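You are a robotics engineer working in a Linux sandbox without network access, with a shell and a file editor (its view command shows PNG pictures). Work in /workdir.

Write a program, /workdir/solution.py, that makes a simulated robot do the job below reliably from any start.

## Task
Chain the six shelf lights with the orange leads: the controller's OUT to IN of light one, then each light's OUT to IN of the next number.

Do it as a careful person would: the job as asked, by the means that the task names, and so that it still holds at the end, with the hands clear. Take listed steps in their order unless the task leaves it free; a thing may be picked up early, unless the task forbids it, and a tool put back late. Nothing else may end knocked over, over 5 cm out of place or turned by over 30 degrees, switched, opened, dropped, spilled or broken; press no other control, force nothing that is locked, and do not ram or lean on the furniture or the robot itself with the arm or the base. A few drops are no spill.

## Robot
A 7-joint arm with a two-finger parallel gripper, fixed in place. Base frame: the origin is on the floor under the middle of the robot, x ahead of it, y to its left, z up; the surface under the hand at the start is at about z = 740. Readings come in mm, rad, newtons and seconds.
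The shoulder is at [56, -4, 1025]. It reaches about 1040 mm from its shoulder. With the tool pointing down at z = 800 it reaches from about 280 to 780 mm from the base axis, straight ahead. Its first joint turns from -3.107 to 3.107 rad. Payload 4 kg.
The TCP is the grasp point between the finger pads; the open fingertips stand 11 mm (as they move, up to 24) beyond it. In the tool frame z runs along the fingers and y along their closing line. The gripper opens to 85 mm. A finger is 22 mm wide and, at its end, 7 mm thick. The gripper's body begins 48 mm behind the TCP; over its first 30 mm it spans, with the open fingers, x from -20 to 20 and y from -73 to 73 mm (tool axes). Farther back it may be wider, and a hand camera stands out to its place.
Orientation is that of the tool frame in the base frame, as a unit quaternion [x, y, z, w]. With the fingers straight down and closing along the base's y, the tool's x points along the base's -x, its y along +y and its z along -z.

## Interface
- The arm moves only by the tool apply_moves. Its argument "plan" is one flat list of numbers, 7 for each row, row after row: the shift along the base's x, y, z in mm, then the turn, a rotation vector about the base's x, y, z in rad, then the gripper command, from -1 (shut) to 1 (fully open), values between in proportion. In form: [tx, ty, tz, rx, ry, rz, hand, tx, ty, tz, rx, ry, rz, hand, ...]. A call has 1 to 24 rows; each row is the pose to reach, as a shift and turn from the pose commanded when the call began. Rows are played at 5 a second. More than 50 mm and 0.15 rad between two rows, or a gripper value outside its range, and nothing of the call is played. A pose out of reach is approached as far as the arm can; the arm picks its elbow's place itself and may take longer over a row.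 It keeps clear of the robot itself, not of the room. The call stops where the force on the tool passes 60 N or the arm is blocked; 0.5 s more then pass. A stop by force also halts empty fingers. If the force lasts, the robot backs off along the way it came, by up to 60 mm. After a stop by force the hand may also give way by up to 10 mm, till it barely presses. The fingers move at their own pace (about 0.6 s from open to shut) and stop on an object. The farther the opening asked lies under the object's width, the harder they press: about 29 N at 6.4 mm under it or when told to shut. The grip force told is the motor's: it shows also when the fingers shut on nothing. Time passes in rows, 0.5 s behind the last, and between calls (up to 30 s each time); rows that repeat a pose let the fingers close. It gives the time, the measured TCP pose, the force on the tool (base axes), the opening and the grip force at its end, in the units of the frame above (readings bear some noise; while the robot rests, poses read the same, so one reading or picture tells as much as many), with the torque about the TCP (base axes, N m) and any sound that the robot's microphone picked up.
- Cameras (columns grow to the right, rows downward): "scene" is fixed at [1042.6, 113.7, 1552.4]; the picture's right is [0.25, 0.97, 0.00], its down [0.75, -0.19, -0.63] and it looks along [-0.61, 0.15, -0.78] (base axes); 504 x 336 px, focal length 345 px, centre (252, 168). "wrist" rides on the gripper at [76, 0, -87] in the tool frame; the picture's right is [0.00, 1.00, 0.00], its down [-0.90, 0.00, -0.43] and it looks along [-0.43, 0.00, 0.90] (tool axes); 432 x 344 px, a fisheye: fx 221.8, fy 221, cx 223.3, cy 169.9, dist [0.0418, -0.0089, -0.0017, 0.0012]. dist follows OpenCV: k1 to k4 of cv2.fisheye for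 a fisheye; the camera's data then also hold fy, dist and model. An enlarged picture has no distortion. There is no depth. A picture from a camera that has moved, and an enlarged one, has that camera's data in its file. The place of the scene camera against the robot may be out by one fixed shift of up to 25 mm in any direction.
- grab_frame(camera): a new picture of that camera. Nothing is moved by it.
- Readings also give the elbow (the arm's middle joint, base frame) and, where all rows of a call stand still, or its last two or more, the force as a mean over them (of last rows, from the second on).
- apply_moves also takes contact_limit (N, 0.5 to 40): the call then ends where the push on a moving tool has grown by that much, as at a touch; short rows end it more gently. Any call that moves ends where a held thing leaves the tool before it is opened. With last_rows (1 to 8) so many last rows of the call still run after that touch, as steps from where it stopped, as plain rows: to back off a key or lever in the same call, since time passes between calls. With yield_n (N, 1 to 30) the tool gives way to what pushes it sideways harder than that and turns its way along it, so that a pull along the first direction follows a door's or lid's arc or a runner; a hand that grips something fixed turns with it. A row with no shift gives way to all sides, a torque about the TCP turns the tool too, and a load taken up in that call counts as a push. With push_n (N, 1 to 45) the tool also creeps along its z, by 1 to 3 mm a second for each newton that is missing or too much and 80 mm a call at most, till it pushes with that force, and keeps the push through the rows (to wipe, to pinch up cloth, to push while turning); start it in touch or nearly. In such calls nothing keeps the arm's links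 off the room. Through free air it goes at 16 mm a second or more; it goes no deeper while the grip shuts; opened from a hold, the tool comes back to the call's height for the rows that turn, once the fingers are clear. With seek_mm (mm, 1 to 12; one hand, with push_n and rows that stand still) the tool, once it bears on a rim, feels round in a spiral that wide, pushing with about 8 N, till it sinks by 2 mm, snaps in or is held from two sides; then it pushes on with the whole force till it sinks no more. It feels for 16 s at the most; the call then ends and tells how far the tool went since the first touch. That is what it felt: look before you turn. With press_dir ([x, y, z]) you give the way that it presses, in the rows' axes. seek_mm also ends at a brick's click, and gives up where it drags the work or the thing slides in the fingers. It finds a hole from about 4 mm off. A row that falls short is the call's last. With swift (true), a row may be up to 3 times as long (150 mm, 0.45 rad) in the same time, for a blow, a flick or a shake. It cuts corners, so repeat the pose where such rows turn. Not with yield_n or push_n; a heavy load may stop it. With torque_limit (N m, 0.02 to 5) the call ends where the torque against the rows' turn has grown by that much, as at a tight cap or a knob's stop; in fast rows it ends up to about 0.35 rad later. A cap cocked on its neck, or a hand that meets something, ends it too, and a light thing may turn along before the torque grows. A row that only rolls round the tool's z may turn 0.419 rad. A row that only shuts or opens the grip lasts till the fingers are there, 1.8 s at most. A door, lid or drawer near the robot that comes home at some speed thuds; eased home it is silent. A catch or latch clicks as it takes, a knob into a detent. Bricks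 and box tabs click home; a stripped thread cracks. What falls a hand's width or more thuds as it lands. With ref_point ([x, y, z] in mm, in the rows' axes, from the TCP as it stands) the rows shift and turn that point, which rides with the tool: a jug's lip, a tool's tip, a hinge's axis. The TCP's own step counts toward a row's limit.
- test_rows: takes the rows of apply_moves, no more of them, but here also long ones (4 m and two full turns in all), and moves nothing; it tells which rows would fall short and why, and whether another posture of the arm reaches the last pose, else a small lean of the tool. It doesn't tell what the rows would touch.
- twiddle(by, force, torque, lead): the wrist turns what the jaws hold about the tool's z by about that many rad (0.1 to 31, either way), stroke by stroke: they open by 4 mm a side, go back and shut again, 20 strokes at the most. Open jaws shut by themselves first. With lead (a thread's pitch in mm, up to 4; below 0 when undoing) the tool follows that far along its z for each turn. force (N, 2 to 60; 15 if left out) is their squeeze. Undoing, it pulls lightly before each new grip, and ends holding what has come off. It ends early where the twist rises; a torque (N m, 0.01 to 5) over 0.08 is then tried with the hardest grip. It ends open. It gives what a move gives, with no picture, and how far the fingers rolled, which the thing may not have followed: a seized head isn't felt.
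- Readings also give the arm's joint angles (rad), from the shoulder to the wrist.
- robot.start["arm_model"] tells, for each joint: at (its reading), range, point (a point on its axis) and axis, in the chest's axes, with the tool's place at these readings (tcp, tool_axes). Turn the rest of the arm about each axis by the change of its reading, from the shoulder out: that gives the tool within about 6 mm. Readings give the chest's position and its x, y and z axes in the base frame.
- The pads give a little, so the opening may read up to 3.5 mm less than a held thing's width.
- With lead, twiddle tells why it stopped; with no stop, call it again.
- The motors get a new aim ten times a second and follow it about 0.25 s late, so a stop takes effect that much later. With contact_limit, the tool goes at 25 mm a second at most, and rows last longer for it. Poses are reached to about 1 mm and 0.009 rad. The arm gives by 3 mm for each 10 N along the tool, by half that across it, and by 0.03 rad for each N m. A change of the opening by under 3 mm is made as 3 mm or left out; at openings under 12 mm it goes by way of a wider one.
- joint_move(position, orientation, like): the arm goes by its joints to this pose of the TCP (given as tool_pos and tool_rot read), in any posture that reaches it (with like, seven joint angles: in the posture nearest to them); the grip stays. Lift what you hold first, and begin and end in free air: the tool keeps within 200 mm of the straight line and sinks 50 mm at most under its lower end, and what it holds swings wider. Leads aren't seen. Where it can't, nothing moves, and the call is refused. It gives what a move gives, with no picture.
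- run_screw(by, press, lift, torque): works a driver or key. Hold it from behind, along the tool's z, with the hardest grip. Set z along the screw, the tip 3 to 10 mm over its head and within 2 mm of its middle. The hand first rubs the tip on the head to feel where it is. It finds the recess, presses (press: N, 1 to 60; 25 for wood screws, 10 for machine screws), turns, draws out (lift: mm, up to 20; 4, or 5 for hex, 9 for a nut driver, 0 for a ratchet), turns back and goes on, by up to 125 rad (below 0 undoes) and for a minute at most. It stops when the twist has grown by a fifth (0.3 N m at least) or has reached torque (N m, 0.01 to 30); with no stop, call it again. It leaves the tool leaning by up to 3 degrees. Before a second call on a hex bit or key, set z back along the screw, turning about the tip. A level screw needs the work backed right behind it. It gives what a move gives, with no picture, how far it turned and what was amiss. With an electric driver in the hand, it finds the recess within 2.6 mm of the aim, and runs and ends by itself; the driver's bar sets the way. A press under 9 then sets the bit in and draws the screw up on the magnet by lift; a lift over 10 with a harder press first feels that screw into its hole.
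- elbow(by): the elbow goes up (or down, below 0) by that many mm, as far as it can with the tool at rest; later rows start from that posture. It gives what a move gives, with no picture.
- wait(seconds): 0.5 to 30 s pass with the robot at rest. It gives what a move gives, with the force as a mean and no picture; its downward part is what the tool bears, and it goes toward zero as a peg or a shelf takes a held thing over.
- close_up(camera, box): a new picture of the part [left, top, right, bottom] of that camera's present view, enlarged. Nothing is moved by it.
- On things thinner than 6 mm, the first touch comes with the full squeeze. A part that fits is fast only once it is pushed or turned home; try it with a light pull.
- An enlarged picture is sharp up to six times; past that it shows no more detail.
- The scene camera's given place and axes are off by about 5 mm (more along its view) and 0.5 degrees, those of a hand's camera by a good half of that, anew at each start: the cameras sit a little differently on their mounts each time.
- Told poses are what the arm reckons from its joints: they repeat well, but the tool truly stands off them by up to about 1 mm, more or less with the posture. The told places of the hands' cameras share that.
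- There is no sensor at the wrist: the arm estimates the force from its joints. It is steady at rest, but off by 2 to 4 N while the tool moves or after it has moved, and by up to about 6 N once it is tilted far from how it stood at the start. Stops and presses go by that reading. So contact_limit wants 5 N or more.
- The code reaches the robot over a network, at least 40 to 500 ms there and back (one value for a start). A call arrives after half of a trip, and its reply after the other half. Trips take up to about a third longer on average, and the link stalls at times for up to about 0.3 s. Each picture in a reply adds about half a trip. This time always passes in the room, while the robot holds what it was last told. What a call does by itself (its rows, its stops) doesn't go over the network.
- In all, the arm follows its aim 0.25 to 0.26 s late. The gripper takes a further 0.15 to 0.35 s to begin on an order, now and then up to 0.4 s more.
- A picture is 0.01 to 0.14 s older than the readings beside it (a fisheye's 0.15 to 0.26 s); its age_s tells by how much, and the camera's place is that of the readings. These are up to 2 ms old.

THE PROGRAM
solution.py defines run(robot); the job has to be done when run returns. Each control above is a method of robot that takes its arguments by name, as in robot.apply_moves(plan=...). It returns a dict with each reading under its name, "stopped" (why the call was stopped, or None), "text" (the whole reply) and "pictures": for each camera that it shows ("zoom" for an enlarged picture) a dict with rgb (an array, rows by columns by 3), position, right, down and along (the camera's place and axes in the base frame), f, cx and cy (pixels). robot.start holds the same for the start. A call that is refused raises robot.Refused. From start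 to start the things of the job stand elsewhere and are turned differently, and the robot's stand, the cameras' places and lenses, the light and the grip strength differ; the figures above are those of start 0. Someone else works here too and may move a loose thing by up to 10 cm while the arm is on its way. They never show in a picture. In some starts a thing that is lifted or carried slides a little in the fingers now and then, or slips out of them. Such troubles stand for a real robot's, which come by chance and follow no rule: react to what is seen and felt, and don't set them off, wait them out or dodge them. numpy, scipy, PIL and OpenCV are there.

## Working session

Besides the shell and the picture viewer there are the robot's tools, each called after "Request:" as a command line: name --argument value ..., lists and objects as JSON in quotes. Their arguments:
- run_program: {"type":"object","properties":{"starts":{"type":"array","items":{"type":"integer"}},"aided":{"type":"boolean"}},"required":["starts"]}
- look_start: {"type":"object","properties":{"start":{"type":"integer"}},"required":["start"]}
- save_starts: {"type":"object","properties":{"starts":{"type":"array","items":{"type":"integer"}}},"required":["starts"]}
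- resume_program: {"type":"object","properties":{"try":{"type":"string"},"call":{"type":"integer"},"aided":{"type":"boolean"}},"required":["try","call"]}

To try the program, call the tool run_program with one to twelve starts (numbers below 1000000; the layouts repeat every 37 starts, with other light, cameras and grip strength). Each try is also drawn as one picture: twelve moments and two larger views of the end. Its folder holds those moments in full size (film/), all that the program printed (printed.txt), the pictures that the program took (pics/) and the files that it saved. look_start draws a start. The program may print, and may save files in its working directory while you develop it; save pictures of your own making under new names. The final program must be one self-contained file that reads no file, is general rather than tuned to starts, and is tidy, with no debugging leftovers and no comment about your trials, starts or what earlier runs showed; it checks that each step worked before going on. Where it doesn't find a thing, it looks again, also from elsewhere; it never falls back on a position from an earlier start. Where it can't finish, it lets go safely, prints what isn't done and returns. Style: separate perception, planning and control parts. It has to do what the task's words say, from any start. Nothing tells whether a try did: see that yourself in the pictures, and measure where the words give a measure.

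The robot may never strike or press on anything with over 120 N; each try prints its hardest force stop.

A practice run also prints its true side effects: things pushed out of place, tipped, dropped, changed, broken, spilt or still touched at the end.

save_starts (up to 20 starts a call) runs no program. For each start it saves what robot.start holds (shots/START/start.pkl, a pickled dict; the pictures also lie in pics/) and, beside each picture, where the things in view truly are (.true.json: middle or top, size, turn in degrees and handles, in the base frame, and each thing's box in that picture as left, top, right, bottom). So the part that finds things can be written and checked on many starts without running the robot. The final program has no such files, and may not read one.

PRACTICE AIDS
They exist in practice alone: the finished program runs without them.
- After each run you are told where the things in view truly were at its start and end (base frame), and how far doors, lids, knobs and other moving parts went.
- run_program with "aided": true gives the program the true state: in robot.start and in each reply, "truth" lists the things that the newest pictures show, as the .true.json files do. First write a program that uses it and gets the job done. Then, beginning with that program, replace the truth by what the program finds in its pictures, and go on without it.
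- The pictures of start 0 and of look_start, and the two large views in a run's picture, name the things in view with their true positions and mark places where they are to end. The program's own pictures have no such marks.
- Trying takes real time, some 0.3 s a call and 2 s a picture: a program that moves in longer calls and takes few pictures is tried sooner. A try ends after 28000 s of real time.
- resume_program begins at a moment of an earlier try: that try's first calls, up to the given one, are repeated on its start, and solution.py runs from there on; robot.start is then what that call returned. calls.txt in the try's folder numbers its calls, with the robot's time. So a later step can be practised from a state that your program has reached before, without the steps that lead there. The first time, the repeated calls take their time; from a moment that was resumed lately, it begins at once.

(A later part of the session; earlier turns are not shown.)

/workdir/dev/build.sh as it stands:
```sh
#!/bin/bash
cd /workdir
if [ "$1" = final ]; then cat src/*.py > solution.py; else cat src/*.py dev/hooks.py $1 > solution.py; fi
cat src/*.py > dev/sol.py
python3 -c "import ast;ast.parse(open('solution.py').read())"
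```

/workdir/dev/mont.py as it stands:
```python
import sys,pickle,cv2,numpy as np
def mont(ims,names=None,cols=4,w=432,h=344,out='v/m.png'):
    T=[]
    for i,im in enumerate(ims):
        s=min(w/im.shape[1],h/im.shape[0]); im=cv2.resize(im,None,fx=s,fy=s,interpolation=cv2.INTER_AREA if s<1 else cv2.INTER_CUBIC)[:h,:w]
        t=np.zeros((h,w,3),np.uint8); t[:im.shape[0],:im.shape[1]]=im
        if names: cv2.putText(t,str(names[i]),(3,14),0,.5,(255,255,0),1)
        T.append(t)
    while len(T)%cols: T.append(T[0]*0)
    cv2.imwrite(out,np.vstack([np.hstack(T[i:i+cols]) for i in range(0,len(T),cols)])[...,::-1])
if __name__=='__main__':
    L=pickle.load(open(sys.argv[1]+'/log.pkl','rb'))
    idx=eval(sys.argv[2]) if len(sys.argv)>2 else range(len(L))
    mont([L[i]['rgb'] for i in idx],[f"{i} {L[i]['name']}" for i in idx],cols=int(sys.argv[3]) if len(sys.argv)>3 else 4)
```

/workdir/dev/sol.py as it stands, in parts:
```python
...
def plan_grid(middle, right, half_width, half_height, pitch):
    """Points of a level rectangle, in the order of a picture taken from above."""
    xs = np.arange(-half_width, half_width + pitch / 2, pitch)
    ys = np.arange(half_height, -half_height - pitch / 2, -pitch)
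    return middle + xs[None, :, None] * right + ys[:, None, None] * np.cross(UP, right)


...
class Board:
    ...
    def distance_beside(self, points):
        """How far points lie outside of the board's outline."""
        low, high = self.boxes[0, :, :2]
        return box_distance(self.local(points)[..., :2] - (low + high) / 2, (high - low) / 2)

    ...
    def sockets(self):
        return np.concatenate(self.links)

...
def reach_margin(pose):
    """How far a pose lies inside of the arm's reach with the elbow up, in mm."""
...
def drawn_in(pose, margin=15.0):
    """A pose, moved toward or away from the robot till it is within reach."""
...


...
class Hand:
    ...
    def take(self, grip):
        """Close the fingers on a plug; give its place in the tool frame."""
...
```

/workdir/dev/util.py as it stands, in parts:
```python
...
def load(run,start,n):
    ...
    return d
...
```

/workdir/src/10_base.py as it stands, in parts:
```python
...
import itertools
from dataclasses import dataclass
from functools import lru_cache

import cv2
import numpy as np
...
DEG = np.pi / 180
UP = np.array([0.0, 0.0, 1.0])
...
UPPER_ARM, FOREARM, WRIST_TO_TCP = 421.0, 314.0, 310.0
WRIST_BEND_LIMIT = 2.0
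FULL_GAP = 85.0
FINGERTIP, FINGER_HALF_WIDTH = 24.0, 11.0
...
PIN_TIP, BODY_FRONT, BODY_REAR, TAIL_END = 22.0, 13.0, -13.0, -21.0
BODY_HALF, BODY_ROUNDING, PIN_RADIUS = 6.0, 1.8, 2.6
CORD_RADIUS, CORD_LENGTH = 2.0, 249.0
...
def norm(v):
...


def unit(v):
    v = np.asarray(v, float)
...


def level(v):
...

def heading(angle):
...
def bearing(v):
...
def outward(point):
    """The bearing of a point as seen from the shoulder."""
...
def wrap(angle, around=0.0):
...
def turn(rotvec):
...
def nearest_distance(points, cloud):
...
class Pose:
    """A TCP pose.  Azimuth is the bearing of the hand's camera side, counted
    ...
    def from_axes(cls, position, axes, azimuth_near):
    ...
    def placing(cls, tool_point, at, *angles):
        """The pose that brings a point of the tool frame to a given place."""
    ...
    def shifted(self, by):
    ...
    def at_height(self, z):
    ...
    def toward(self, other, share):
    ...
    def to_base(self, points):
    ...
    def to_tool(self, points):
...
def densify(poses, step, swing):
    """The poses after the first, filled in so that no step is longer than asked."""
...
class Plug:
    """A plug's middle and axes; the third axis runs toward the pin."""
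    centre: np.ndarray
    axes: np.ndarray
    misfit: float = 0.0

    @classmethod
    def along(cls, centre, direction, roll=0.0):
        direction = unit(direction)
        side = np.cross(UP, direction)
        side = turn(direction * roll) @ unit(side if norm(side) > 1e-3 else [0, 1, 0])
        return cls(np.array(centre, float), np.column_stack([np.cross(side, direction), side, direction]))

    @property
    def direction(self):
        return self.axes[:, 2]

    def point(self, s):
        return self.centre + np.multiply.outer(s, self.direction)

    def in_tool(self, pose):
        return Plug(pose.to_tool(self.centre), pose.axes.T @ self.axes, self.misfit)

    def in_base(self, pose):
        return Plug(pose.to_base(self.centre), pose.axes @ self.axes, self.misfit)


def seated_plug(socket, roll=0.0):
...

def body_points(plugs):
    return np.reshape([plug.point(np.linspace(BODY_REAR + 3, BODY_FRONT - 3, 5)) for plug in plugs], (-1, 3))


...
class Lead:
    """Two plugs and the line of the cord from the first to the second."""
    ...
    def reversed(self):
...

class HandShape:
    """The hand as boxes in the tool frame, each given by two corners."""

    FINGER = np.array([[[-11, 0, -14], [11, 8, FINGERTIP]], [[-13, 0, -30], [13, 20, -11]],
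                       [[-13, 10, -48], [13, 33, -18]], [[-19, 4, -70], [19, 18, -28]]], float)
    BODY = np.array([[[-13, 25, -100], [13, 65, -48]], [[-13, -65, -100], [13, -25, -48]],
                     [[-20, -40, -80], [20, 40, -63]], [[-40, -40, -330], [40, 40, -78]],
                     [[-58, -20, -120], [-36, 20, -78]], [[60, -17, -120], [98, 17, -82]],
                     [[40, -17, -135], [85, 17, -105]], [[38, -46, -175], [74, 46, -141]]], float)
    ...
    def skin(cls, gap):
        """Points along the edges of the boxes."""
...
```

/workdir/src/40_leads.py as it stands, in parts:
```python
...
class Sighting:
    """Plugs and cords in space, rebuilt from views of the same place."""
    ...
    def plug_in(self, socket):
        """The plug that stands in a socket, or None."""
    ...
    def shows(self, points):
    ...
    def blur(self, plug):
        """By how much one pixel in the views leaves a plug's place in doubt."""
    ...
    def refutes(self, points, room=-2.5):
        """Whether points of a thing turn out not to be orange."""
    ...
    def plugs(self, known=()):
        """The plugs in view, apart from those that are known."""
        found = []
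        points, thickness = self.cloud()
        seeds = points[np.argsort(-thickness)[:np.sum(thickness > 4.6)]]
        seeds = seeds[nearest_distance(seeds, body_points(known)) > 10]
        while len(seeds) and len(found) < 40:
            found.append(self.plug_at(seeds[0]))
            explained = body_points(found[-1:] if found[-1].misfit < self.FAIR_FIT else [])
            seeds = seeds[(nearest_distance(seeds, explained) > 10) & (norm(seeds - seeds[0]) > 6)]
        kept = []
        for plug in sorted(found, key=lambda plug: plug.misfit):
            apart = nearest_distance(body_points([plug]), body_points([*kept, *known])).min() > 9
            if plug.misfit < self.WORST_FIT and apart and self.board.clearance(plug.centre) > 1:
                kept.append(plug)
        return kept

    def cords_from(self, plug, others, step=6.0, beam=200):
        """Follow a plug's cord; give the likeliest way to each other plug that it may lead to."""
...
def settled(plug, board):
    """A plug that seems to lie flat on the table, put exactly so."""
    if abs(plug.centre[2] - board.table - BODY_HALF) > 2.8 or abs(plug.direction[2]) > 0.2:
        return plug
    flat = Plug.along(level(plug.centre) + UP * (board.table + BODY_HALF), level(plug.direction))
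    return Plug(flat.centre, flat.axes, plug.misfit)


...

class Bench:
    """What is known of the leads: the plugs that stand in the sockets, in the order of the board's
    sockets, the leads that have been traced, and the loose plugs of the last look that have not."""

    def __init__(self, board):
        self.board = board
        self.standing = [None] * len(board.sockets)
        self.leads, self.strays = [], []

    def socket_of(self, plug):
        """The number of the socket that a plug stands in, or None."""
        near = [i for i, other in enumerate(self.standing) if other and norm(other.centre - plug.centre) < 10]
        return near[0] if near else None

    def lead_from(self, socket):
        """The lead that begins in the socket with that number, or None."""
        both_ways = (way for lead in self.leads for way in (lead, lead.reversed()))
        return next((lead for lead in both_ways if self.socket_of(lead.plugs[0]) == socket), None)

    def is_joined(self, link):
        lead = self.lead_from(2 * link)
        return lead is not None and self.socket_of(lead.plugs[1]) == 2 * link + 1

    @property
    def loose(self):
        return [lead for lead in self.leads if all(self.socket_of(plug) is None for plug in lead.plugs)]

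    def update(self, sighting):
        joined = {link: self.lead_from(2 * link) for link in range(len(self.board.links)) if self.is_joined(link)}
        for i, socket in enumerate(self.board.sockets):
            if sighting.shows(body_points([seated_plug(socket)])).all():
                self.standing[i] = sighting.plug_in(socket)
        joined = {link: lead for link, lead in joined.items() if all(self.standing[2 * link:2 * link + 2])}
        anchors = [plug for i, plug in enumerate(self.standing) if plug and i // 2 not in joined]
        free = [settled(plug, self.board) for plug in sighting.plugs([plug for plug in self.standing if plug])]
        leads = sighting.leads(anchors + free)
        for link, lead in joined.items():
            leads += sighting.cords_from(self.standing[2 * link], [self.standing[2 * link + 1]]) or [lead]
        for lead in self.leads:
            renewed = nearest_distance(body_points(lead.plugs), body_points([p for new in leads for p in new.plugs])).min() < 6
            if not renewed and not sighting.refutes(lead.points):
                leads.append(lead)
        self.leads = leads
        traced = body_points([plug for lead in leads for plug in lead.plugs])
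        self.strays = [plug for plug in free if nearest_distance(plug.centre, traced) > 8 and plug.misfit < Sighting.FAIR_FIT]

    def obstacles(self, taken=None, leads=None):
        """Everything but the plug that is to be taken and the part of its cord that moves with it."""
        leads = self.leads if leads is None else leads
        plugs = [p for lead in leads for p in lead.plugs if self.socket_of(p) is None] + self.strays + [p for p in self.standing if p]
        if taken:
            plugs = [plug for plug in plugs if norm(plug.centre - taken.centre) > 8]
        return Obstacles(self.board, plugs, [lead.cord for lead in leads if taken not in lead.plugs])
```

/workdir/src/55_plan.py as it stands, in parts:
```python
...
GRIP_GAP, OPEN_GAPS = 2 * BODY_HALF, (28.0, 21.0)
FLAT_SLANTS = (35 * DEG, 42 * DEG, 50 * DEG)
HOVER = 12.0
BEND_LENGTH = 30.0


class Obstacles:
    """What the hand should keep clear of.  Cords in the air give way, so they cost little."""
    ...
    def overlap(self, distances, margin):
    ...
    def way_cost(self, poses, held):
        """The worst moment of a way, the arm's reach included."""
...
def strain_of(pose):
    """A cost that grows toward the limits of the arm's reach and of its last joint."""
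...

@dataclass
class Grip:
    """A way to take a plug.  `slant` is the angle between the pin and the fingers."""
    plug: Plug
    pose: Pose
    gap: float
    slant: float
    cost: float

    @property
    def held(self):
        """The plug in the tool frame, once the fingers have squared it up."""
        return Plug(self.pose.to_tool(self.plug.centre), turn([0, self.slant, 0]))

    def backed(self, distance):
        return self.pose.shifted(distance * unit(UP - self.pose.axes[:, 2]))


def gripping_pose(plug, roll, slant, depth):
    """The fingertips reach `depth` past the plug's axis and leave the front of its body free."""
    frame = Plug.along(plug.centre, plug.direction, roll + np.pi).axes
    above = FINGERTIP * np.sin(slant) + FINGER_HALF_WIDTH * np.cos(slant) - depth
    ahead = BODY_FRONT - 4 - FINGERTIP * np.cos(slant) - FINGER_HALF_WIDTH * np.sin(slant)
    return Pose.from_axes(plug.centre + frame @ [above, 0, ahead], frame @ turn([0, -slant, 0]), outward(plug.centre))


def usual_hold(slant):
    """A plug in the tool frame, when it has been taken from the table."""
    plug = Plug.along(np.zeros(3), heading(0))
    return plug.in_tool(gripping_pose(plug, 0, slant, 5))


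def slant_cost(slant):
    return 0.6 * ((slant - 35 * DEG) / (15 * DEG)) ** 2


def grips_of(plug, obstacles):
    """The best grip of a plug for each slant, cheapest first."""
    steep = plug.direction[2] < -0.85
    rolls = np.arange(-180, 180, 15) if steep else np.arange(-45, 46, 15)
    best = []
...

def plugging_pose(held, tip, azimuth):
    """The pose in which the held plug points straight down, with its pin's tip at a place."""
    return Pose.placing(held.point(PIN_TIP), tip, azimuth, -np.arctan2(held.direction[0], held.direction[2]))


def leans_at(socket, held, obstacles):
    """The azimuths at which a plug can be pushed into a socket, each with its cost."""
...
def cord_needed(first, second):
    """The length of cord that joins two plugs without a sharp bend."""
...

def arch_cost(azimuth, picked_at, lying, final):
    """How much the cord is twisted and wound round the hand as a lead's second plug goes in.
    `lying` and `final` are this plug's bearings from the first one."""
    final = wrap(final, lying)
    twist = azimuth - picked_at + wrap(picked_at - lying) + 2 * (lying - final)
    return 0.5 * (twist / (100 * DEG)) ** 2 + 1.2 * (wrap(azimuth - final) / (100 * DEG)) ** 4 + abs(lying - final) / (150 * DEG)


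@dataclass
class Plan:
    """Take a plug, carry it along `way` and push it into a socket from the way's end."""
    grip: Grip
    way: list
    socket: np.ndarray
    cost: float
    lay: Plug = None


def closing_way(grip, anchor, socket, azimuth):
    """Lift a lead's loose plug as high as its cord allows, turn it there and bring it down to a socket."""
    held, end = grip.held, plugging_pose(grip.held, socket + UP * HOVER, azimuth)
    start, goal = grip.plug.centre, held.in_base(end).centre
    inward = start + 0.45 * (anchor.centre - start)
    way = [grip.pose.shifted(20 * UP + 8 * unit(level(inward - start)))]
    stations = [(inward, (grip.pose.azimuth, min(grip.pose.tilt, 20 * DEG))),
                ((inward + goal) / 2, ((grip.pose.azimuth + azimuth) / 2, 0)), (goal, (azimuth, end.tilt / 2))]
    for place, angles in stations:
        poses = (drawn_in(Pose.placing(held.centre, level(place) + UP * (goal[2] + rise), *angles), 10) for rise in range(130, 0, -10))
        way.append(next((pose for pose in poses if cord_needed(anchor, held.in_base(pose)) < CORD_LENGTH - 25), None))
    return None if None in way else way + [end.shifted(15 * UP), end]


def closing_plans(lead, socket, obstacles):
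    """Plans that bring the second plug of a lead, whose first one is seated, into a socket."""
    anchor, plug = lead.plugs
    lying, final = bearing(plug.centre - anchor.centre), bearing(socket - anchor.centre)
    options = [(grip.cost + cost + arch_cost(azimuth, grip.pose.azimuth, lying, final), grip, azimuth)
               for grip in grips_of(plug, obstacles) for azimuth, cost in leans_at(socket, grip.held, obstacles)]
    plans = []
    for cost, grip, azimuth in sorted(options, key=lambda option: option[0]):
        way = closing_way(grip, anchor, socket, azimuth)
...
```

```bash
cd /workdir && python3 - <<'E'
def sub(f,*pairs):
    s=open(f).read()
    for a,b in pairs:
        assert s.count(a)==1,(f,a,s.count(a)); s=s.replace(a,b)
    open(f,'w').write(s)
def cut(f,a,b,new):
    s=open(f).read(); i=s.index(a); j=s.index(b,i) if b else len(s); open(f,'w').write(s[:i]+new+s[j:])
import inspect
open('dev/ed.py','w').write('''def sub(f,*pairs):
    s=open(f).read()
    for a,b in pairs:
        assert s.count(a)==1,(f,a,s.count(a)); s=s.replace(a,b)
    open(f,'w').write(s)
def cut(f,a,b,new):
    s=open(f).read(); i=s.index(a); j=s.index(b,i) if b else len(s); open(f,'w').write(s[:i]+new+s[j:])
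''')
sub('src/10_base.py',('''    """A plug's middle and axes; the third axis runs toward the pin."""''','''    """A plug's middle and axes; the third axis runs toward the pin.  `misfit` tells
    how badly it matches the pictures and `blur`, how loosely they fix its place."""'''),
 ("    misfit: float = 0.0\n","    misfit: float = 0.0\n    blur: float = 0.0\n"),
 ("pose.axes.T @ self.axes, self.misfit)","pose.axes.T @ self.axes)"),("pose.axes @ self.axes, self.misfit)","pose.axes @ self.axes)"),
 ("import dataclass\n","import dataclass, replace\n"),
 ('''def body_points(''','''def lying_plug(place, angle, table):
    return Plug.along(level(place) + UP * (table + BODY_HALF), heading(angle))


def body_points('''),
 ('''class HandShape:''','''def points_of(leads):
    return np.concatenate([np.zeros((0, 3)), *(lead.points for lead in leads)])


class HandShape:'''))
f='src/40_leads.py'
sub(f,('''    flat = Plug.along(level(plug.centre) + UP * (board.table + BODY_HALF), level(plug.direction))
    return Plug(flat.centre, flat.axes, plug.misfit)''','''    return replace(lying_plug(plug.centre, bearing(plug.direction), board.table), misfit=plug.misfit, blur=plug.blur)'''),
 ("                kept.append(plug)","                kept.append(replace(plug, blur=self.blur(plug)))"))
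cut(f,'class Bench:',None,'''class Bench:
    """What is known of the leads: the plugs that stand in the sockets, in the order of the board's
    sockets, the leads that have been traced, and the loose plugs whose cords have not."""

    SHARP = 2.2

    def __init__(self, board):
        self.board = board
        self.standing = [None] * len(board.sockets)
        self.leads, self.strays = [], []

    def socket_of(self, plug):
        """The number of the socket that a plug stands in, or None."""
        near = [i for i, other in enumerate(self.standing) if other and norm(other.centre - plug.centre) < 10]
        return near[0] if near else None

    def lead_from(self, socket):
        """The lead that begins in the socket with that number, or None."""
        both_ways = (way for lead in self.leads for way in (lead, lead.reversed()))
        return next((lead for lead in both_ways if self.socket_of(lead.plugs[0]) == socket), None)

    def is_joined(self, link):
        lead = self.lead_from(2 * link)
        return lead is not None and self.socket_of(lead.plugs[1]) == 2 * link + 1

    @property
    def loose(self):
        return [lead for lead in self.leads if all(self.socket_of(plug) is None for plug in lead.plugs)]

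    @property
    def free_plugs(self):
        return [plug for lead in self.leads for plug in lead.plugs if self.socket_of(plug) is None] + self.strays

    def forget(self, plug):
        """Drop what is known of a plug that is being moved, and of its lead."""
        def is_other(other):
            return other is not None and norm(other.centre - plug.centre) > 8

        self.leads = [lead for lead in self.leads if all(map(is_other, lead.plugs))]
        self.strays = list(filter(is_other, self.strays))
        self.standing = [other if is_other(other) else None for other in self.standing]

    def sharpest(self, plug):
        """A plug just seen, or what a closer look has shown of it before."""
        same = [old for old in self.free_plugs if plug.blur > 1.5 and norm(old.centre - plug.centre) < min(2 * plug.blur, 12)]
        return min([plug, *same], key=lambda plug: plug.blur)

    def update(self, sighting):
        joined = {link: self.lead_from(2 * link) for link in range(len(self.board.links)) if self.is_joined(link)}
        for i, socket in enumerate(self.board.sockets):
            body = body_points([seated_plug(socket)])
            if sighting.shows(body).all():
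                self.standing[i] = None if sighting.refutes(body, 1.5) else sighting.plug_in(socket) or self.standing[i]
        joined = {link: lead for link, lead in joined.items() if all(self.standing[2 * link:2 * link + 2])}
        anchors = [plug for i, plug in enumerate(self.standing) if plug and i // 2 not in joined]
        free = [self.sharpest(settled(plug, self.board)) for plug in sighting.plugs([plug for plug in self.standing if plug])]
        leads = sighting.leads(anchors + free)
        for link, lead in joined.items():
            leads += sighting.cords_from(self.standing[2 * link], [self.standing[2 * link + 1]]) or [lead]
        for lead in self.leads:
            renewed = nearest_distance(body_points(lead.plugs), body_points([p for new in leads for p in new.plugs])).min() < 6
            if not renewed and not sighting.refutes(lead.points):
                leads.append(lead)
        unseen = [plug for plug in self.strays if not sighting.shows(plug.centre)]
        traced = body_points([plug for lead in leads for plug in lead.plugs])
        self.leads = leads
        self.strays = [plug for plug in free + unseen if nearest_distance(plug.centre, traced) > 8 and plug.misfit < Sighting.FAIR_FIT]

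    def obstacles(self, taken=None, leads=None):
        """Everything but the plug that is to be taken and its cord."""
        leads = self.leads if leads is None else leads
        plugs = [p for lead in leads for p in lead.plugs if self.socket_of(p) is None] + self.strays + [p for p in self.standing if p]
        if taken:
            plugs = [plug for plug in plugs if norm(plug.centre - taken.centre) > 8]
        return Obstacles(self.board, plugs, [lead.cord for lead in leads if taken not in lead.plugs])


''')
sub('src/10_base.py',("WRIST_BEND_LIMIT = 2.0","WRIST_BEND_LIMIT = 1.95"))
f='src/55_plan.py'
cut(f,'@dataclass\nclass Grip','def plugging_pose','''@dataclass
class Grip:
    """A way to take a plug.  `slant` is the angle between the pin and the fingers;
    it is negative where the cord, not the pin, points to the camera side."""
    plug: Plug
    pose: Pose
    gap: float
    slant: float
    cost: float

    @property
    def held(self):
        """The plug in the tool frame, once the fingers have squared it up."""
        return Plug(self.pose.to_tool(self.plug.centre) * [1, 0, 1], turn([0, self.slant, 0]))

    def backed(self, distance):
        return self.pose.shifted(distance * unit(UP - self.pose.axes[:, 2]))


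def gripping_pose(plug, roll, slant, depth):
    """The fingertips reach `depth` past the plug's axis and leave the front of its body free."""
    if slant < 0:
        return gripping_pose(Plug.along(plug.centre, -plug.direction), roll, slant + np.pi, depth)
    frame = Plug.along(plug.centre, plug.direction, roll + np.pi).axes
    above = FINGERTIP * np.sin(slant) + FINGER_HALF_WIDTH * np.cos(slant) - depth
    ahead = BODY_FRONT - 4 - FINGERTIP * np.cos(slant) - FINGER_HALF_WIDTH * np.sin(slant)
    return Pose.from_axes(plug.centre + frame @ [above, 0, ahead], frame @ turn([0, -slant, 0]), outward(plug.centre))


def usual_hold(slant):
    """A plug in the tool frame, when it has been taken from the table."""
    plug = Plug.along(np.zeros(3), heading(0))
    return plug.in_tool(gripping_pose(plug, 0, slant, 5))


def grips_of(plug, obstacles, slants=PLUGGING_SLANTS):
    """The best grip of a plug for each slant, cheapest first."""
    steep = plug.direction[2] < -0.85
    rolls = np.arange(-180, 180, 15) if steep else np.arange(-45, 46, 15)
    best = []
    for slant, slant_cost in slants.items():
        options = []
        for roll, depth in itertools.product(rolls * DEG, (12.0, 8.0, 5.0, 3.0)):
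            pose = gripping_pose(plug, roll, slant, depth)
            skew = np.arccos(np.clip(np.abs(pose.axes[:, 1] @ plug.axes[:, :2]).max(), 0, 1))
            cost = strain_of(pose) + (skew / (25 * DEG)) ** 4 + (pose.roll / (25 * DEG)) ** 2 + 12 / depth ** 2 + slant_cost
            if cost < 12 and pose.axes[2, 2] < -0.45:
                options += [Grip(plug, pose, gap, slant, cost + extra) for gap, extra in zip(OPEN_GAPS, (0, 0.7))]
        cheapest = None
        for grip in sorted(options, key=COST):
            if cheapest and cheapest.cost <= grip.cost:
                break
            grip.cost += obstacles.cost(grip.pose, GRIP_GAP) + 0.3 * strain_of(grip.backed(APPROACH / 2))
            if grip.cost < np.inf:
                grip.cost += max(obstacles.cost(grip.backed(distance), grip.gap) for distance in (0, 12, 30, APPROACH))
            if grip.cost < (cheapest.cost if cheapest else np.inf):
                cheapest = grip
        best += [cheapest] if cheapest else []
    return sorted(best, key=COST)


''')
sub(f,('''FLAT_SLANTS = (35 * DEG, 42 * DEG, 50 * DEG)
HOVER = 12.0
BEND_LENGTH = 30.0
''','''APPROACH, HOVER = 60.0, 12.0
BEND_LENGTH, HANG_BEHIND, HANG_BELOW = 30.0, 75.0, 180.0

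# Slants of a grip with their costs: to plug in, the same from the table, and just to move a plug about.
PLUGGING_SLANTS = {slant * DEG: 0.6 * ((slant - 35) / 15) ** 2 for slant in (15, 22, 30, 35, 42, 50)}
FLAT_SLANTS = [slant for slant in PLUGGING_SLANTS if slant > 32 * DEG]
MOVING_SLANTS = {slant * DEG: 0.0 for slant in (40, 55, 72, 90, -90, -108, -125, -140)}

COST = attrgetter("cost")
'''))
sub('src/10_base.py',("from functools import lru_cache\n","from functools import lru_cache\nfrom operator import attrgetter\n"))
cut(f,'def arch_cost',None,'''def arch_cost(azimuth, picked_at, lying, final):
    """How much the cord is twisted and wound round the hand as a lead's second plug goes in.
    `lying` and `final` are this plug's bearings from the first one."""
    final = wrap(final, lying)
    twist = azimuth - picked_at + wrap(picked_at - lying) + 2 * (lying - final)
    return 0.5 * (twist / (100 * DEG)) ** 2 + 1.2 * (wrap(azimuth - final) / (100 * DEG)) ** 4 + abs(lying - final) / (150 * DEG)


def laying_pose(grip, lay, rotation):
    """The pose that puts a gripped plug down as `lay`, turned by about `rotation` from how it lay."""
    azimuth = wrap(bearing(lay.direction) + np.pi * (grip.slant < 0), grip.pose.azimuth + rotation)
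    pose = Pose.placing(grip.held.centre, lay.centre, azimuth, np.pi / 2 - grip.slant % np.pi)
    lowest = pose.to_base(HandShape.skin(GRIP_GAP))[:, 2].min()
    return pose.shifted(UP * max(1.5, lay.centre[2] - BODY_HALF + 2.5 - lowest))


def swinging_way(grip, anchor, end, highest):
    """Lift a lead's loose plug as far as its cord allows, turn it there and bring it down to a pose."""
    held = grip.held
    start, goal = grip.plug.centre, held.in_base(end).centre
    first, last = (place + min(0.45, highest / 250, max(0, 1 - 100 / norm(level(place - anchor.centre)))) * (anchor.centre - place)
                   for place in (start, goal))
    stations = [(first, grip.pose.azimuth, np.clip(grip.pose.tilt, -20 * DEG, 20 * DEG)),
                ((first + last) / 2, (grip.pose.azimuth + end.azimuth) / 2, 0),
                (last, end.azimuth, np.clip(end.tilt, -20 * DEG, 20 * DEG))]
    way = [grip.pose.shifted(20 * UP + 8 * unit(level(anchor.centre - start)))]
    for place, *angles in stations:
        heights = anchor.centre[2] + np.arange(highest, 25, -10)
        poses = (drawn_in(Pose.placing(held.centre, level(place) + UP * height, *angles), 10) for height in heights)
        way.append(next((pose for pose in poses if cord_needed(anchor, held.in_base(pose)) < CORD_LENGTH - 25), None))
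    return None if None in way else way + [end.shifted(15 * UP), end]


def landing_way(held, socket, azimuth, lay):
    """Set the hanging plug of a lead down on its pin, topple it so that it lies as `lay`
    does, and take the held one from there to a socket."""
    touch = lay.point(PIN_TIP) + UP * (HANG_BELOW - BODY_HALF) + HANG_BEHIND * heading(azimuth)
    onward = level(socket - touch)
    tips = [touch + share * onward + rise * UP for share, rise in ((0, 40), (0, 4), (0.3, -20), (0.6, -55))]
    return [plugging_pose(held, tip, azimuth) for tip in [*tips, socket + UP * (HOVER + 20), socket + UP * HOVER]]


def detour(start, goal, board):
    """The corners by which a hanging plug gets round the board."""
    corners = list(level(board.corners(35)))
    routes = [[], *([corner] for corner in corners), *map(list, itertools.permutations(corners, 2))]

    def length(route):
        points = np.array([level(start), *route, level(goal)])
        samples = np.linspace(points[:-1], points[1:], 20)
        return norm(np.diff(points, axis=0)).sum() + 20 * max(0, -board.distance_beside(samples).min())

    return min(routes, key=length)


def hanging_way(grip, lead, end, board, table):
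    """Lift a lead by one plug till it hangs free over the table, and carry it to where its landing begins."""
    raised, height = [grip.pose.shifted(30 * UP)], end.position[2] + 12
    angles = grip.pose.azimuth, np.clip(grip.pose.tilt, -25 * DEG, 25 * DEG)
    places = plan_grid(grip.plug.centre, heading(0), 300, 300, 20).reshape(-1, 3)
    costs = (norm(places - grip.plug.centre) + nearest_distance(level(places), level(lead.points))
             + 6 * np.maximum(45 - board.distance_beside(places), 0) + 4 * np.maximum(90 - table.margin(places), 0))
    poses = (Pose(level(place) + UP * height, *angles) for place in places[np.argsort(costs)])
    lifted = next((pose for pose in poses if reach_margin(pose) > 25), end)
    if board.distance_beside(lead.points).min() < 0:
        over = Pose(level(grip.plug.centre + lead.points.mean(axis=0)) / 2 + UP * (height + 90), *angles)
        raised += [over, lifted.at_height(height + 90)]
    places = np.array([level(lifted.position), *detour(lifted.position, end.position, board), level(end.position)])
    shares = np.cumsum(norm(np.diff(places, axis=0)) + 1)
    turning = [Pose(place + UP * height, *lifted.toward(end, (share / shares[-1]) ** 2).angles)
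               for place, share in zip(places[1:-1], shares)]
    return raised[:1] + [drawn_in(pose, 12) for pose in densify([*raised, lifted, *turning, end], 130, 0.7)[:-1]]


# --------------------------------------------------------------------------
# Planning: what to do next
# --------------------------------------------------------------------------

@dataclass
class Plan:
    """Take a plug and carry it along `way`; then push it into the socket with the given
    number, or let go of it if there is none.  `lay` is the plug that ends on the table."""
    grip: Grip
    way: list
    cost: float
    socket: int = None
    lay: Plug = None


def cheapest(options, count):
    """The best of options that begin with their cost."""
    return [option for option in sorted(options, key=lambda option: option[0])[:count] if option[0] < np.inf]


class Planner:
    """Makes plans for the bench as it is known."""

    RELAYING = 7.0

    def __init__(self, bench, table):
        self.bench, self.board, self.table = bench, bench.board, table

    def place_cost(self, points, edge=70.0):
        """A cost for points near the table's edge or near the board."""
        margin, beside = self.table.margin(points), self.board.distance_beside(np.atleast_2d(points))
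        return np.where((margin < 22) | (beside < 15), np.inf, 5 * np.maximum(1 - margin / edge, 0) + 5 * np.maximum(1 - beside / 50, 0))

    def taking_costs(self, lay, obstacles):
        """The cost of taking a plug that lies about as `lay` does, for each slant that serves."""
        strayed = [lying_plug(lay.centre, bearing(lay.direction) + error * DEG, self.board.table) for error in (0, -20, 20)]
        costs = {}
        for slant in FLAT_SLANTS:
            poses = [gripping_pose(plug, 0, slant, 5) for plug in strayed]
            if strain_of(poses[0]) < np.inf:
                costs[slant] = PLUGGING_SLANTS[slant] + np.mean([min(strain_of(p) + obstacles.cost(p, OPEN_GAPS[0]), 12) for p in poses])
        return costs

    def lays_round(self, anchor, shapes, obstacles):
        """How the far plug of a lead that stands in the socket `anchor` can lie: the cost of its place,
        the cost of closing the link from there, and the plug.  `shapes` are its distances and bends."""
        first, second = self.board.sockets[[anchor, anchor ^ 1]]
        crowded = Obstacles(self.board, [*obstacles.plugs, seated_plug(first)], obstacles.cords)
        closings = {slant: leans_at(second, usual_hold(slant), crowded) for slant in FLAT_SLANTS}
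        for angle, (distance, bend) in itertools.product(np.arange(0, 360, 10) * DEG, shapes):
            lay = lying_plug(first + distance * heading(angle), angle + bend * DEG, self.board.table)
            cost = self.place_cost(lay.centre)[0]
            if cost < np.inf:
                cord = np.linspace(level(first), level(lay.centre), 20)[4:]
                cost += min(obstacles.overlap(nearest_distance(level(obstacles.points), cord), 10), 4)
                picked_at = wrap(bearing(lay.direction), outward(lay.centre))
                yield cost, min((taking + lean + arch_cost(azimuth, picked_at, angle, bearing(second - first))
                                 for slant, taking in self.taking_costs(lay, crowded).items()
                                 for azimuth, lean in closings[slant]), default=np.inf), lay

    def landings(self, lays, held, obstacles):
        """Ways to begin a link: cost, the socket to begin with, the hand's azimuth and the far plug's lay."""
        options = []
        for number, rated in lays.items():
            socket = self.board.sockets[number]
            leans = leans_at(socket, held, obstacles)
            for lay_cost, lay in rated:
                options += cheapest([(lay_cost + cost + 4 * (wrap(azimuth - bearing(socket - lay.centre)) / (100 * DEG)) ** 2,
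                                      number, azimuth, lay) for azimuth, cost in leans], 3)
        return cheapest([(cost + 0.6 * obstacles.way_cost(landing_way(held, self.board.sockets[number], azimuth, lay), held),
                          number, azimuth, lay) for cost, number, azimuth, lay in cheapest(options, 50)], 50)

    def opening(self, link, leads):
        """Plans that bring the first plug of one of the given leads into a socket of a link."""
        bench, board = self.bench, self.board
        fixed = bench.obstacles(leads[0].plugs[0], [bench.lead_from(2 * k) for k in range(len(board.links)) if bench.is_joined(k)])
        lays = {}
        for number in (2 * link, 2 * link + 1):
            rated = [(cost + min(closing, self.RELAYING + 3) + 0.1 * min(closing, 20) + (215 - norm(lay.centre - board.sockets[number])) / 25, lay)
                     for cost, closing, lay in self.lays_round(number, [(210, 0), (185, 0), (160, 0)], fixed)]
            lays[number] = cheapest(rated, 30)
        by_slant, options = {}, []
        for lead in leads:
            others = points_of([other for other in bench.loose if lead.plugs[0] not in other.plugs])
            nearness = nearest_distance(lead.cord, others)
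            tangle = 2 * np.any(nearness < 8) + 3 * np.any(nearness[:len(nearness) // 3] < 8)
            for grip in grips_of(lead.plugs[0], bench.obstacles(lead.plugs[0]))[:2]:
                if grip.slant not in by_slant:
                    by_slant[grip.slant] = self.landings(lays, grip.held, fixed)
                options += cheapest([(grip.cost + tangle + cost + 5 * max(0, 1 - nearest_distance(lay.centre, others) / 60)
                                      + norm(lay.centre - grip.plug.centre) / 150 + abs(azimuth - grip.pose.azimuth) / (200 * DEG),
                                      grip, lead, number, azimuth, lay) for cost, number, azimuth, lay in by_slant[grip.slant]], 3)
        for cost, grip, lead, number, azimuth, lay in cheapest(options, 30):
            landing = landing_way(grip.held, board.sockets[number], azimuth, lay)
            way = hanging_way(grip, lead, landing[0], board, self.table)
            yield Plan(grip, way + landing, cost + 0.5 * max(map(strain_of, densify(way + landing[:1], 50, 0.3))), number, lay)

    def closing(self, anchor):
        """Plans that bring the far plug of the lead in the socket `anchor` into the link's other socket."""
        seated, plug = self.bench.lead_from(anchor).plugs
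        socket, obstacles = self.board.sockets[anchor ^ 1], self.bench.obstacles(plug)
        lying, final = bearing(plug.centre - seated.centre), bearing(socket - seated.centre)
        options = [(grip.cost + cost + arch_cost(azimuth, grip.pose.azimuth, lying, final), grip, azimuth)
                   for grip in grips_of(plug, obstacles) for azimuth, cost in leans_at(socket, grip.held, obstacles)]
        for cost, grip, azimuth in cheapest(options, 24):
            way = swinging_way(grip, seated, plugging_pose(grip.held, socket + UP * HOVER, azimuth), 150)
            if way:
                yield Plan(grip, way, cost + 0.6 * obstacles.way_cost(way, grip.held), anchor ^ 1)

    def relaying(self, anchor):
        """Plans that lay the far plug of the lead in the socket `anchor` so that it is easier to take."""
        seated, plug = self.bench.lead_from(anchor).plugs
        obstacles = self.bench.obstacles(plug)
        grips, lying = grips_of(plug, obstacles, MOVING_SLANTS), bearing(plug.centre - seated.centre)
        shapes = [(205, 0), (190, -30), (190, 30), (165, -55), (165, 55), (135, -78), (135, 78)]
        options = []
        for cost, closing, lay in self.lays_round(anchor, shapes, obstacles) if grips else []:
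            side = wrap(bearing(lay.centre - seated.centre), lying)
            bend = wrap(bearing(lay.direction) - side)
            overbent = lying_plug(lay.centre, side + 1.2 * bend, self.board.table)
            rotation = side + 1.2 * bend - wrap(bearing(plug.direction), lying)
            for grip in grips:
                end = laying_pose(grip, overbent, rotation)
                options.append((cost + closing + (bend / (60 * DEG)) ** 2 + abs(side - lying) + grip.cost + strain_of(end), grip, end, lay))
        for (cost, grip, end, lay), highest in itertools.product(cheapest(options, 20), (40, 150)):
            way = swinging_way(grip, seated, end, highest)
            if way:
                yield Plan(grip, way, cost + 0.6 * obstacles.way_cost(way, grip.held) + highest / 200, lay=lay)

    def fetching(self, leads):
        """Plans that lay one of the given leads out straight, where its first plug is easy to take."""
        board = self.board
        places = plan_grid(level(board.middle) + UP * (board.table + BODY_HALF), board.axes[:, 0], 480, 420, 30).reshape(-1, 3)
        places = places[self.place_cost(places, 45) < 2]
        for lead in leads:
            plug = lead.plugs[0]
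            obstacles = self.bench.obstacles(plug, [other for other in self.bench.leads if plug not in other.plugs])
            grips, lines, options = grips_of(plug, self.bench.obstacles(plug), MOVING_SLANTS), [], []
            for angle in bearing(board.axes[:, 0]) + np.arange(0, 360, 22.5) * DEG if grips else []:
                stretches = [places - back * heading(angle) for back in np.arange(-20, CORD_LENGTH + 60, 30)]
                costs = np.max([self.place_cost(points, 50) + np.maximum(4 - nearest_distance(level(points), level(obstacles.points)) / 10, 0)
                                for points in stretches], axis=0) + norm(places - plug.centre) / 300
                lines += cheapest(zip(costs, places, itertools.repeat(angle)), 4)
            for cost, place, angle in lines:
                lay = lying_plug(place, angle, board.table)
                cost += min(self.taking_costs(lay, obstacles).values(), default=np.inf)
                for grip in grips:
                    end = laying_pose(grip, lay, outward(place) - grip.pose.azimuth)
                    options.append((cost + grip.cost + strain_of(end) + abs(end.azimuth - grip.pose.azimuth) / 3, grip, end, lay))
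            for cost, grip, end, lay in cheapest(options, 10):
                landing = [drawn_in(end.shifted(rise * UP - back * lay.direction), 12)
                           for back, rise in ((270, 310), (250, 240), (150, 170), (40, 70), (10, 20))] + [end]
                way = hanging_way(grip, lead, landing[0], board, self.table) + landing
                yield Plan(grip, way, cost + 0.6 * obstacles.way_cost(way, grip.held), lay=lay)


''')
E
dev/build.sh; cat > dev/t11.py <<'E'
from util import *
def ctx(d):
    global b,uv,ang
    b=d['board']; uv=lambda p:np.rint((p-b.inputs[2])@b.axes)[:2].astype(int).tolist(); ang=lambda a:round((a-bearing(b.axes[:,1]))/DEG)
def show(name,gen):
    t0=time.time(); P=sorted((p for p in gen if p.cost<np.inf),key=COST)
    if not P: print('  ',name,'none',round(time.time()-t0,1)); return
    p=P[0]; print('  ',name,len(P),f'{p.cost:.1f} grip',uv(p.grip.plug.centre),ang(bearing(p.grip.plug.direction)),'slant',round(p.grip.slant/DEG),'az',ang(p.grip.pose.azimuth),'->',p.socket,ang(p.way[-1].azimuth),'lay',p.lay and (uv(p.lay.centre),ang(bearing(p.lay.direction))),round(time.time()-t0,1)); return p
if __name__=='__main__':
  for s,n in ((0,6),(2,6),(4,7),(5,7),(7,6)):
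    d=load(12,s,n); ctx(d); B=d['after']; P=Planner(B,d['table']); a=[i for i in (0,1) if B.standing[i]][0]; print(s)
    show('close',P.closing(a)); show('relay',P.relaying(a)); show('unplug',P.opening(0,[B.lead_from(a)]))
  for s,n in ((3,3),(8,4)):
    d=load(11,s,n); ctx(d); B=d['after']; P=Planner(B,load(11,s,n+1)['table']); print(s)
    for link in range(6):
        L=[w for l in B.loose for w in (l,l.reversed())]
        p=show('open',P.opening(link,L))
        if not p: show('fetch',P.fetching(L)); break
        B.forget(p.grip.plug); A=seated_plug(b.sockets[p.socket]); B.standing[p.socket]=A; B.leads.append(Lead((A,p.lay),np.array([A.centre+50*UP])))
        show(' close',P.closing(p.socket)); B.forget(p.lay); C=B.standing[p.socket^1]=seated_plug(b.sockets[p.socket^1]); B.leads.append(Lead((A,C),np.linspace(A.centre,C.centre,20)+60*UP))
E
python3 dev/t11.py | cut -c1-200
```

```text
0
   close none 0.0
   relay 40 2.2 grip [-144, 63] -189 slant -90 az -9 -> None -75 lay ([-112, 23], 111) 1.0
   unplug 6 5.9 grip [8, 170] -85 slant 30 az -100 -> 1 -64 lay ([-133, -72], -219) 1.0
2
   close none 0.1
   relay 40 8.0 grip [-163, -58] -208 slant 72 az 152 -> None 99 lay ([-135, -44], 105) 1.7
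   unplug 6 8.0 grip [0, 90] -27 slant 35 az -87 -> 1 -84 lay ([-121, -82], -215) 1.2
4
   close none 0.0
   relay 40 2.1 grip [-140, 47] -184 slant -90 az -4 -> None -81 lay ([-126, 36], 105) 1.1
   unplug 6 5.6 grip [7, 170] -95 slant 35 az -95 -> 1 -64 lay ([-148, -59], 135) 1.4
5
   close none 0.0
   relay 40 2.1 grip [-137, 54] -186 slant -90 az -6 -> None -80 lay ([-124, 34], 106) 1.4
   unplug 6 5.1 grip [8, 170] -143 slant 35 az -98 -> 1 -71 lay ([-170, -33], 126) 1.3
7
   close none 0.1
   relay 40 4.1 grip [-181, -25] -213 slant 90 az 147 -> None 98 lay ([-138, -41], 104) 1.6
   unplug 6 11.1 grip [0, 92] -32 slant 30 az -92 -> 1 -94 lay ([-125, -79], -216) 1.3
3
   open 30 5.8 grip [-109, 134] -4 slant 30 az -4 -> 1 -83 lay ([-176, -25], 123) 3.5
    close 6 7.0 grip [-176, -25] 123 slant 35 az 123 -> 0 109 lay None 0.3
   open 30 4.4 grip [53, -86] 91 slant 35 az 91 -> 2 -101 lay ([-81, -54], 133) 3.3
    close 20 1.1 grip [-81, -54] 133 slant 50 az 133 -> 3 134 lay None 0.6
   open 30 6.9 grip [0, -138] 82 slant 35 az 82 -> 4 -66 lay ([-104, -115], 123) 2.8
    close 24 3.1 grip [-104, -115] 123 slant 50 az 123 -> 5 -124 lay None 0.8
   open 24 6.0 grip [94, -110] 64 slant 30 az 64 -> 6 98 lay ([213, -103], -157) 2.3
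    close 20 1.6 grip [213, -103] -157 slant 50 az -157 -> 7 -155 lay None 0.5
   open 12 5.0 grip [492, 263] -13 slant 30 az -13 -> 8 54 lay ([389, -95], -117) 2.3
    close 18 1.5 grip [389, -95] -117 slant 50 az -117 -> 9 -125 lay None 0.5
   open 5 8.6 grip [446, 121] 12 slant 35 az 11 -> 11 136 lay ([412, 234], -47) 2.0
    close 7 5.6 grip [412, 234] -47 slant 35 az -47 -> 10 -95 lay None 0.4
8
   open 30 7.4 grip [-88, 126] 0 slant 35 az 0 -> 1 -95 lay ([-155, -54], 133) 2.9
    close 10 7.7 grip [-155, -54] 133 slant 42 az 133 -> 0 109 lay None 0.4
   open 30 4.5 grip [67, -103] 87 slant 35 az 87 -> 2 -101 lay ([-84, -54], 133) 3.0
    close 20 1.2 grip [-84, -54] 133 slant 50 az 133 -> 3 134 lay None 0.6
   open 30 6.8 grip [402, 212] -2 slant 35 az -2 -> 5 141 lay ([325, 255], -37) 3.0
    close 24 3.5 grip [325, 255] -37 slant 35 az -37 -> 4 151 lay None 0.8
   open 24 9.1 grip [2, -147] 88 slant 30 az 88 -> 6 99 lay ([208, -106], -157) 2.9
    close 20 1.9 grip [208, -106] -157 slant 50 az -157 -> 7 -155 lay None 0.5
   open 12 3.3 grip [360, -181] -97 slant 30 az -97 -> 8 55 lay ([340, -155], -137) 3.0
    close 24 1.0 grip [340, -155] -137 slant 35 az -137 -> 9 -106 lay None 0.6
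   open none 1.4
   fetch 10 1.4 grip [514, -46] -176 slant -108 az 4 -> None 90 lay ([402, -129], -90) 1.1
```

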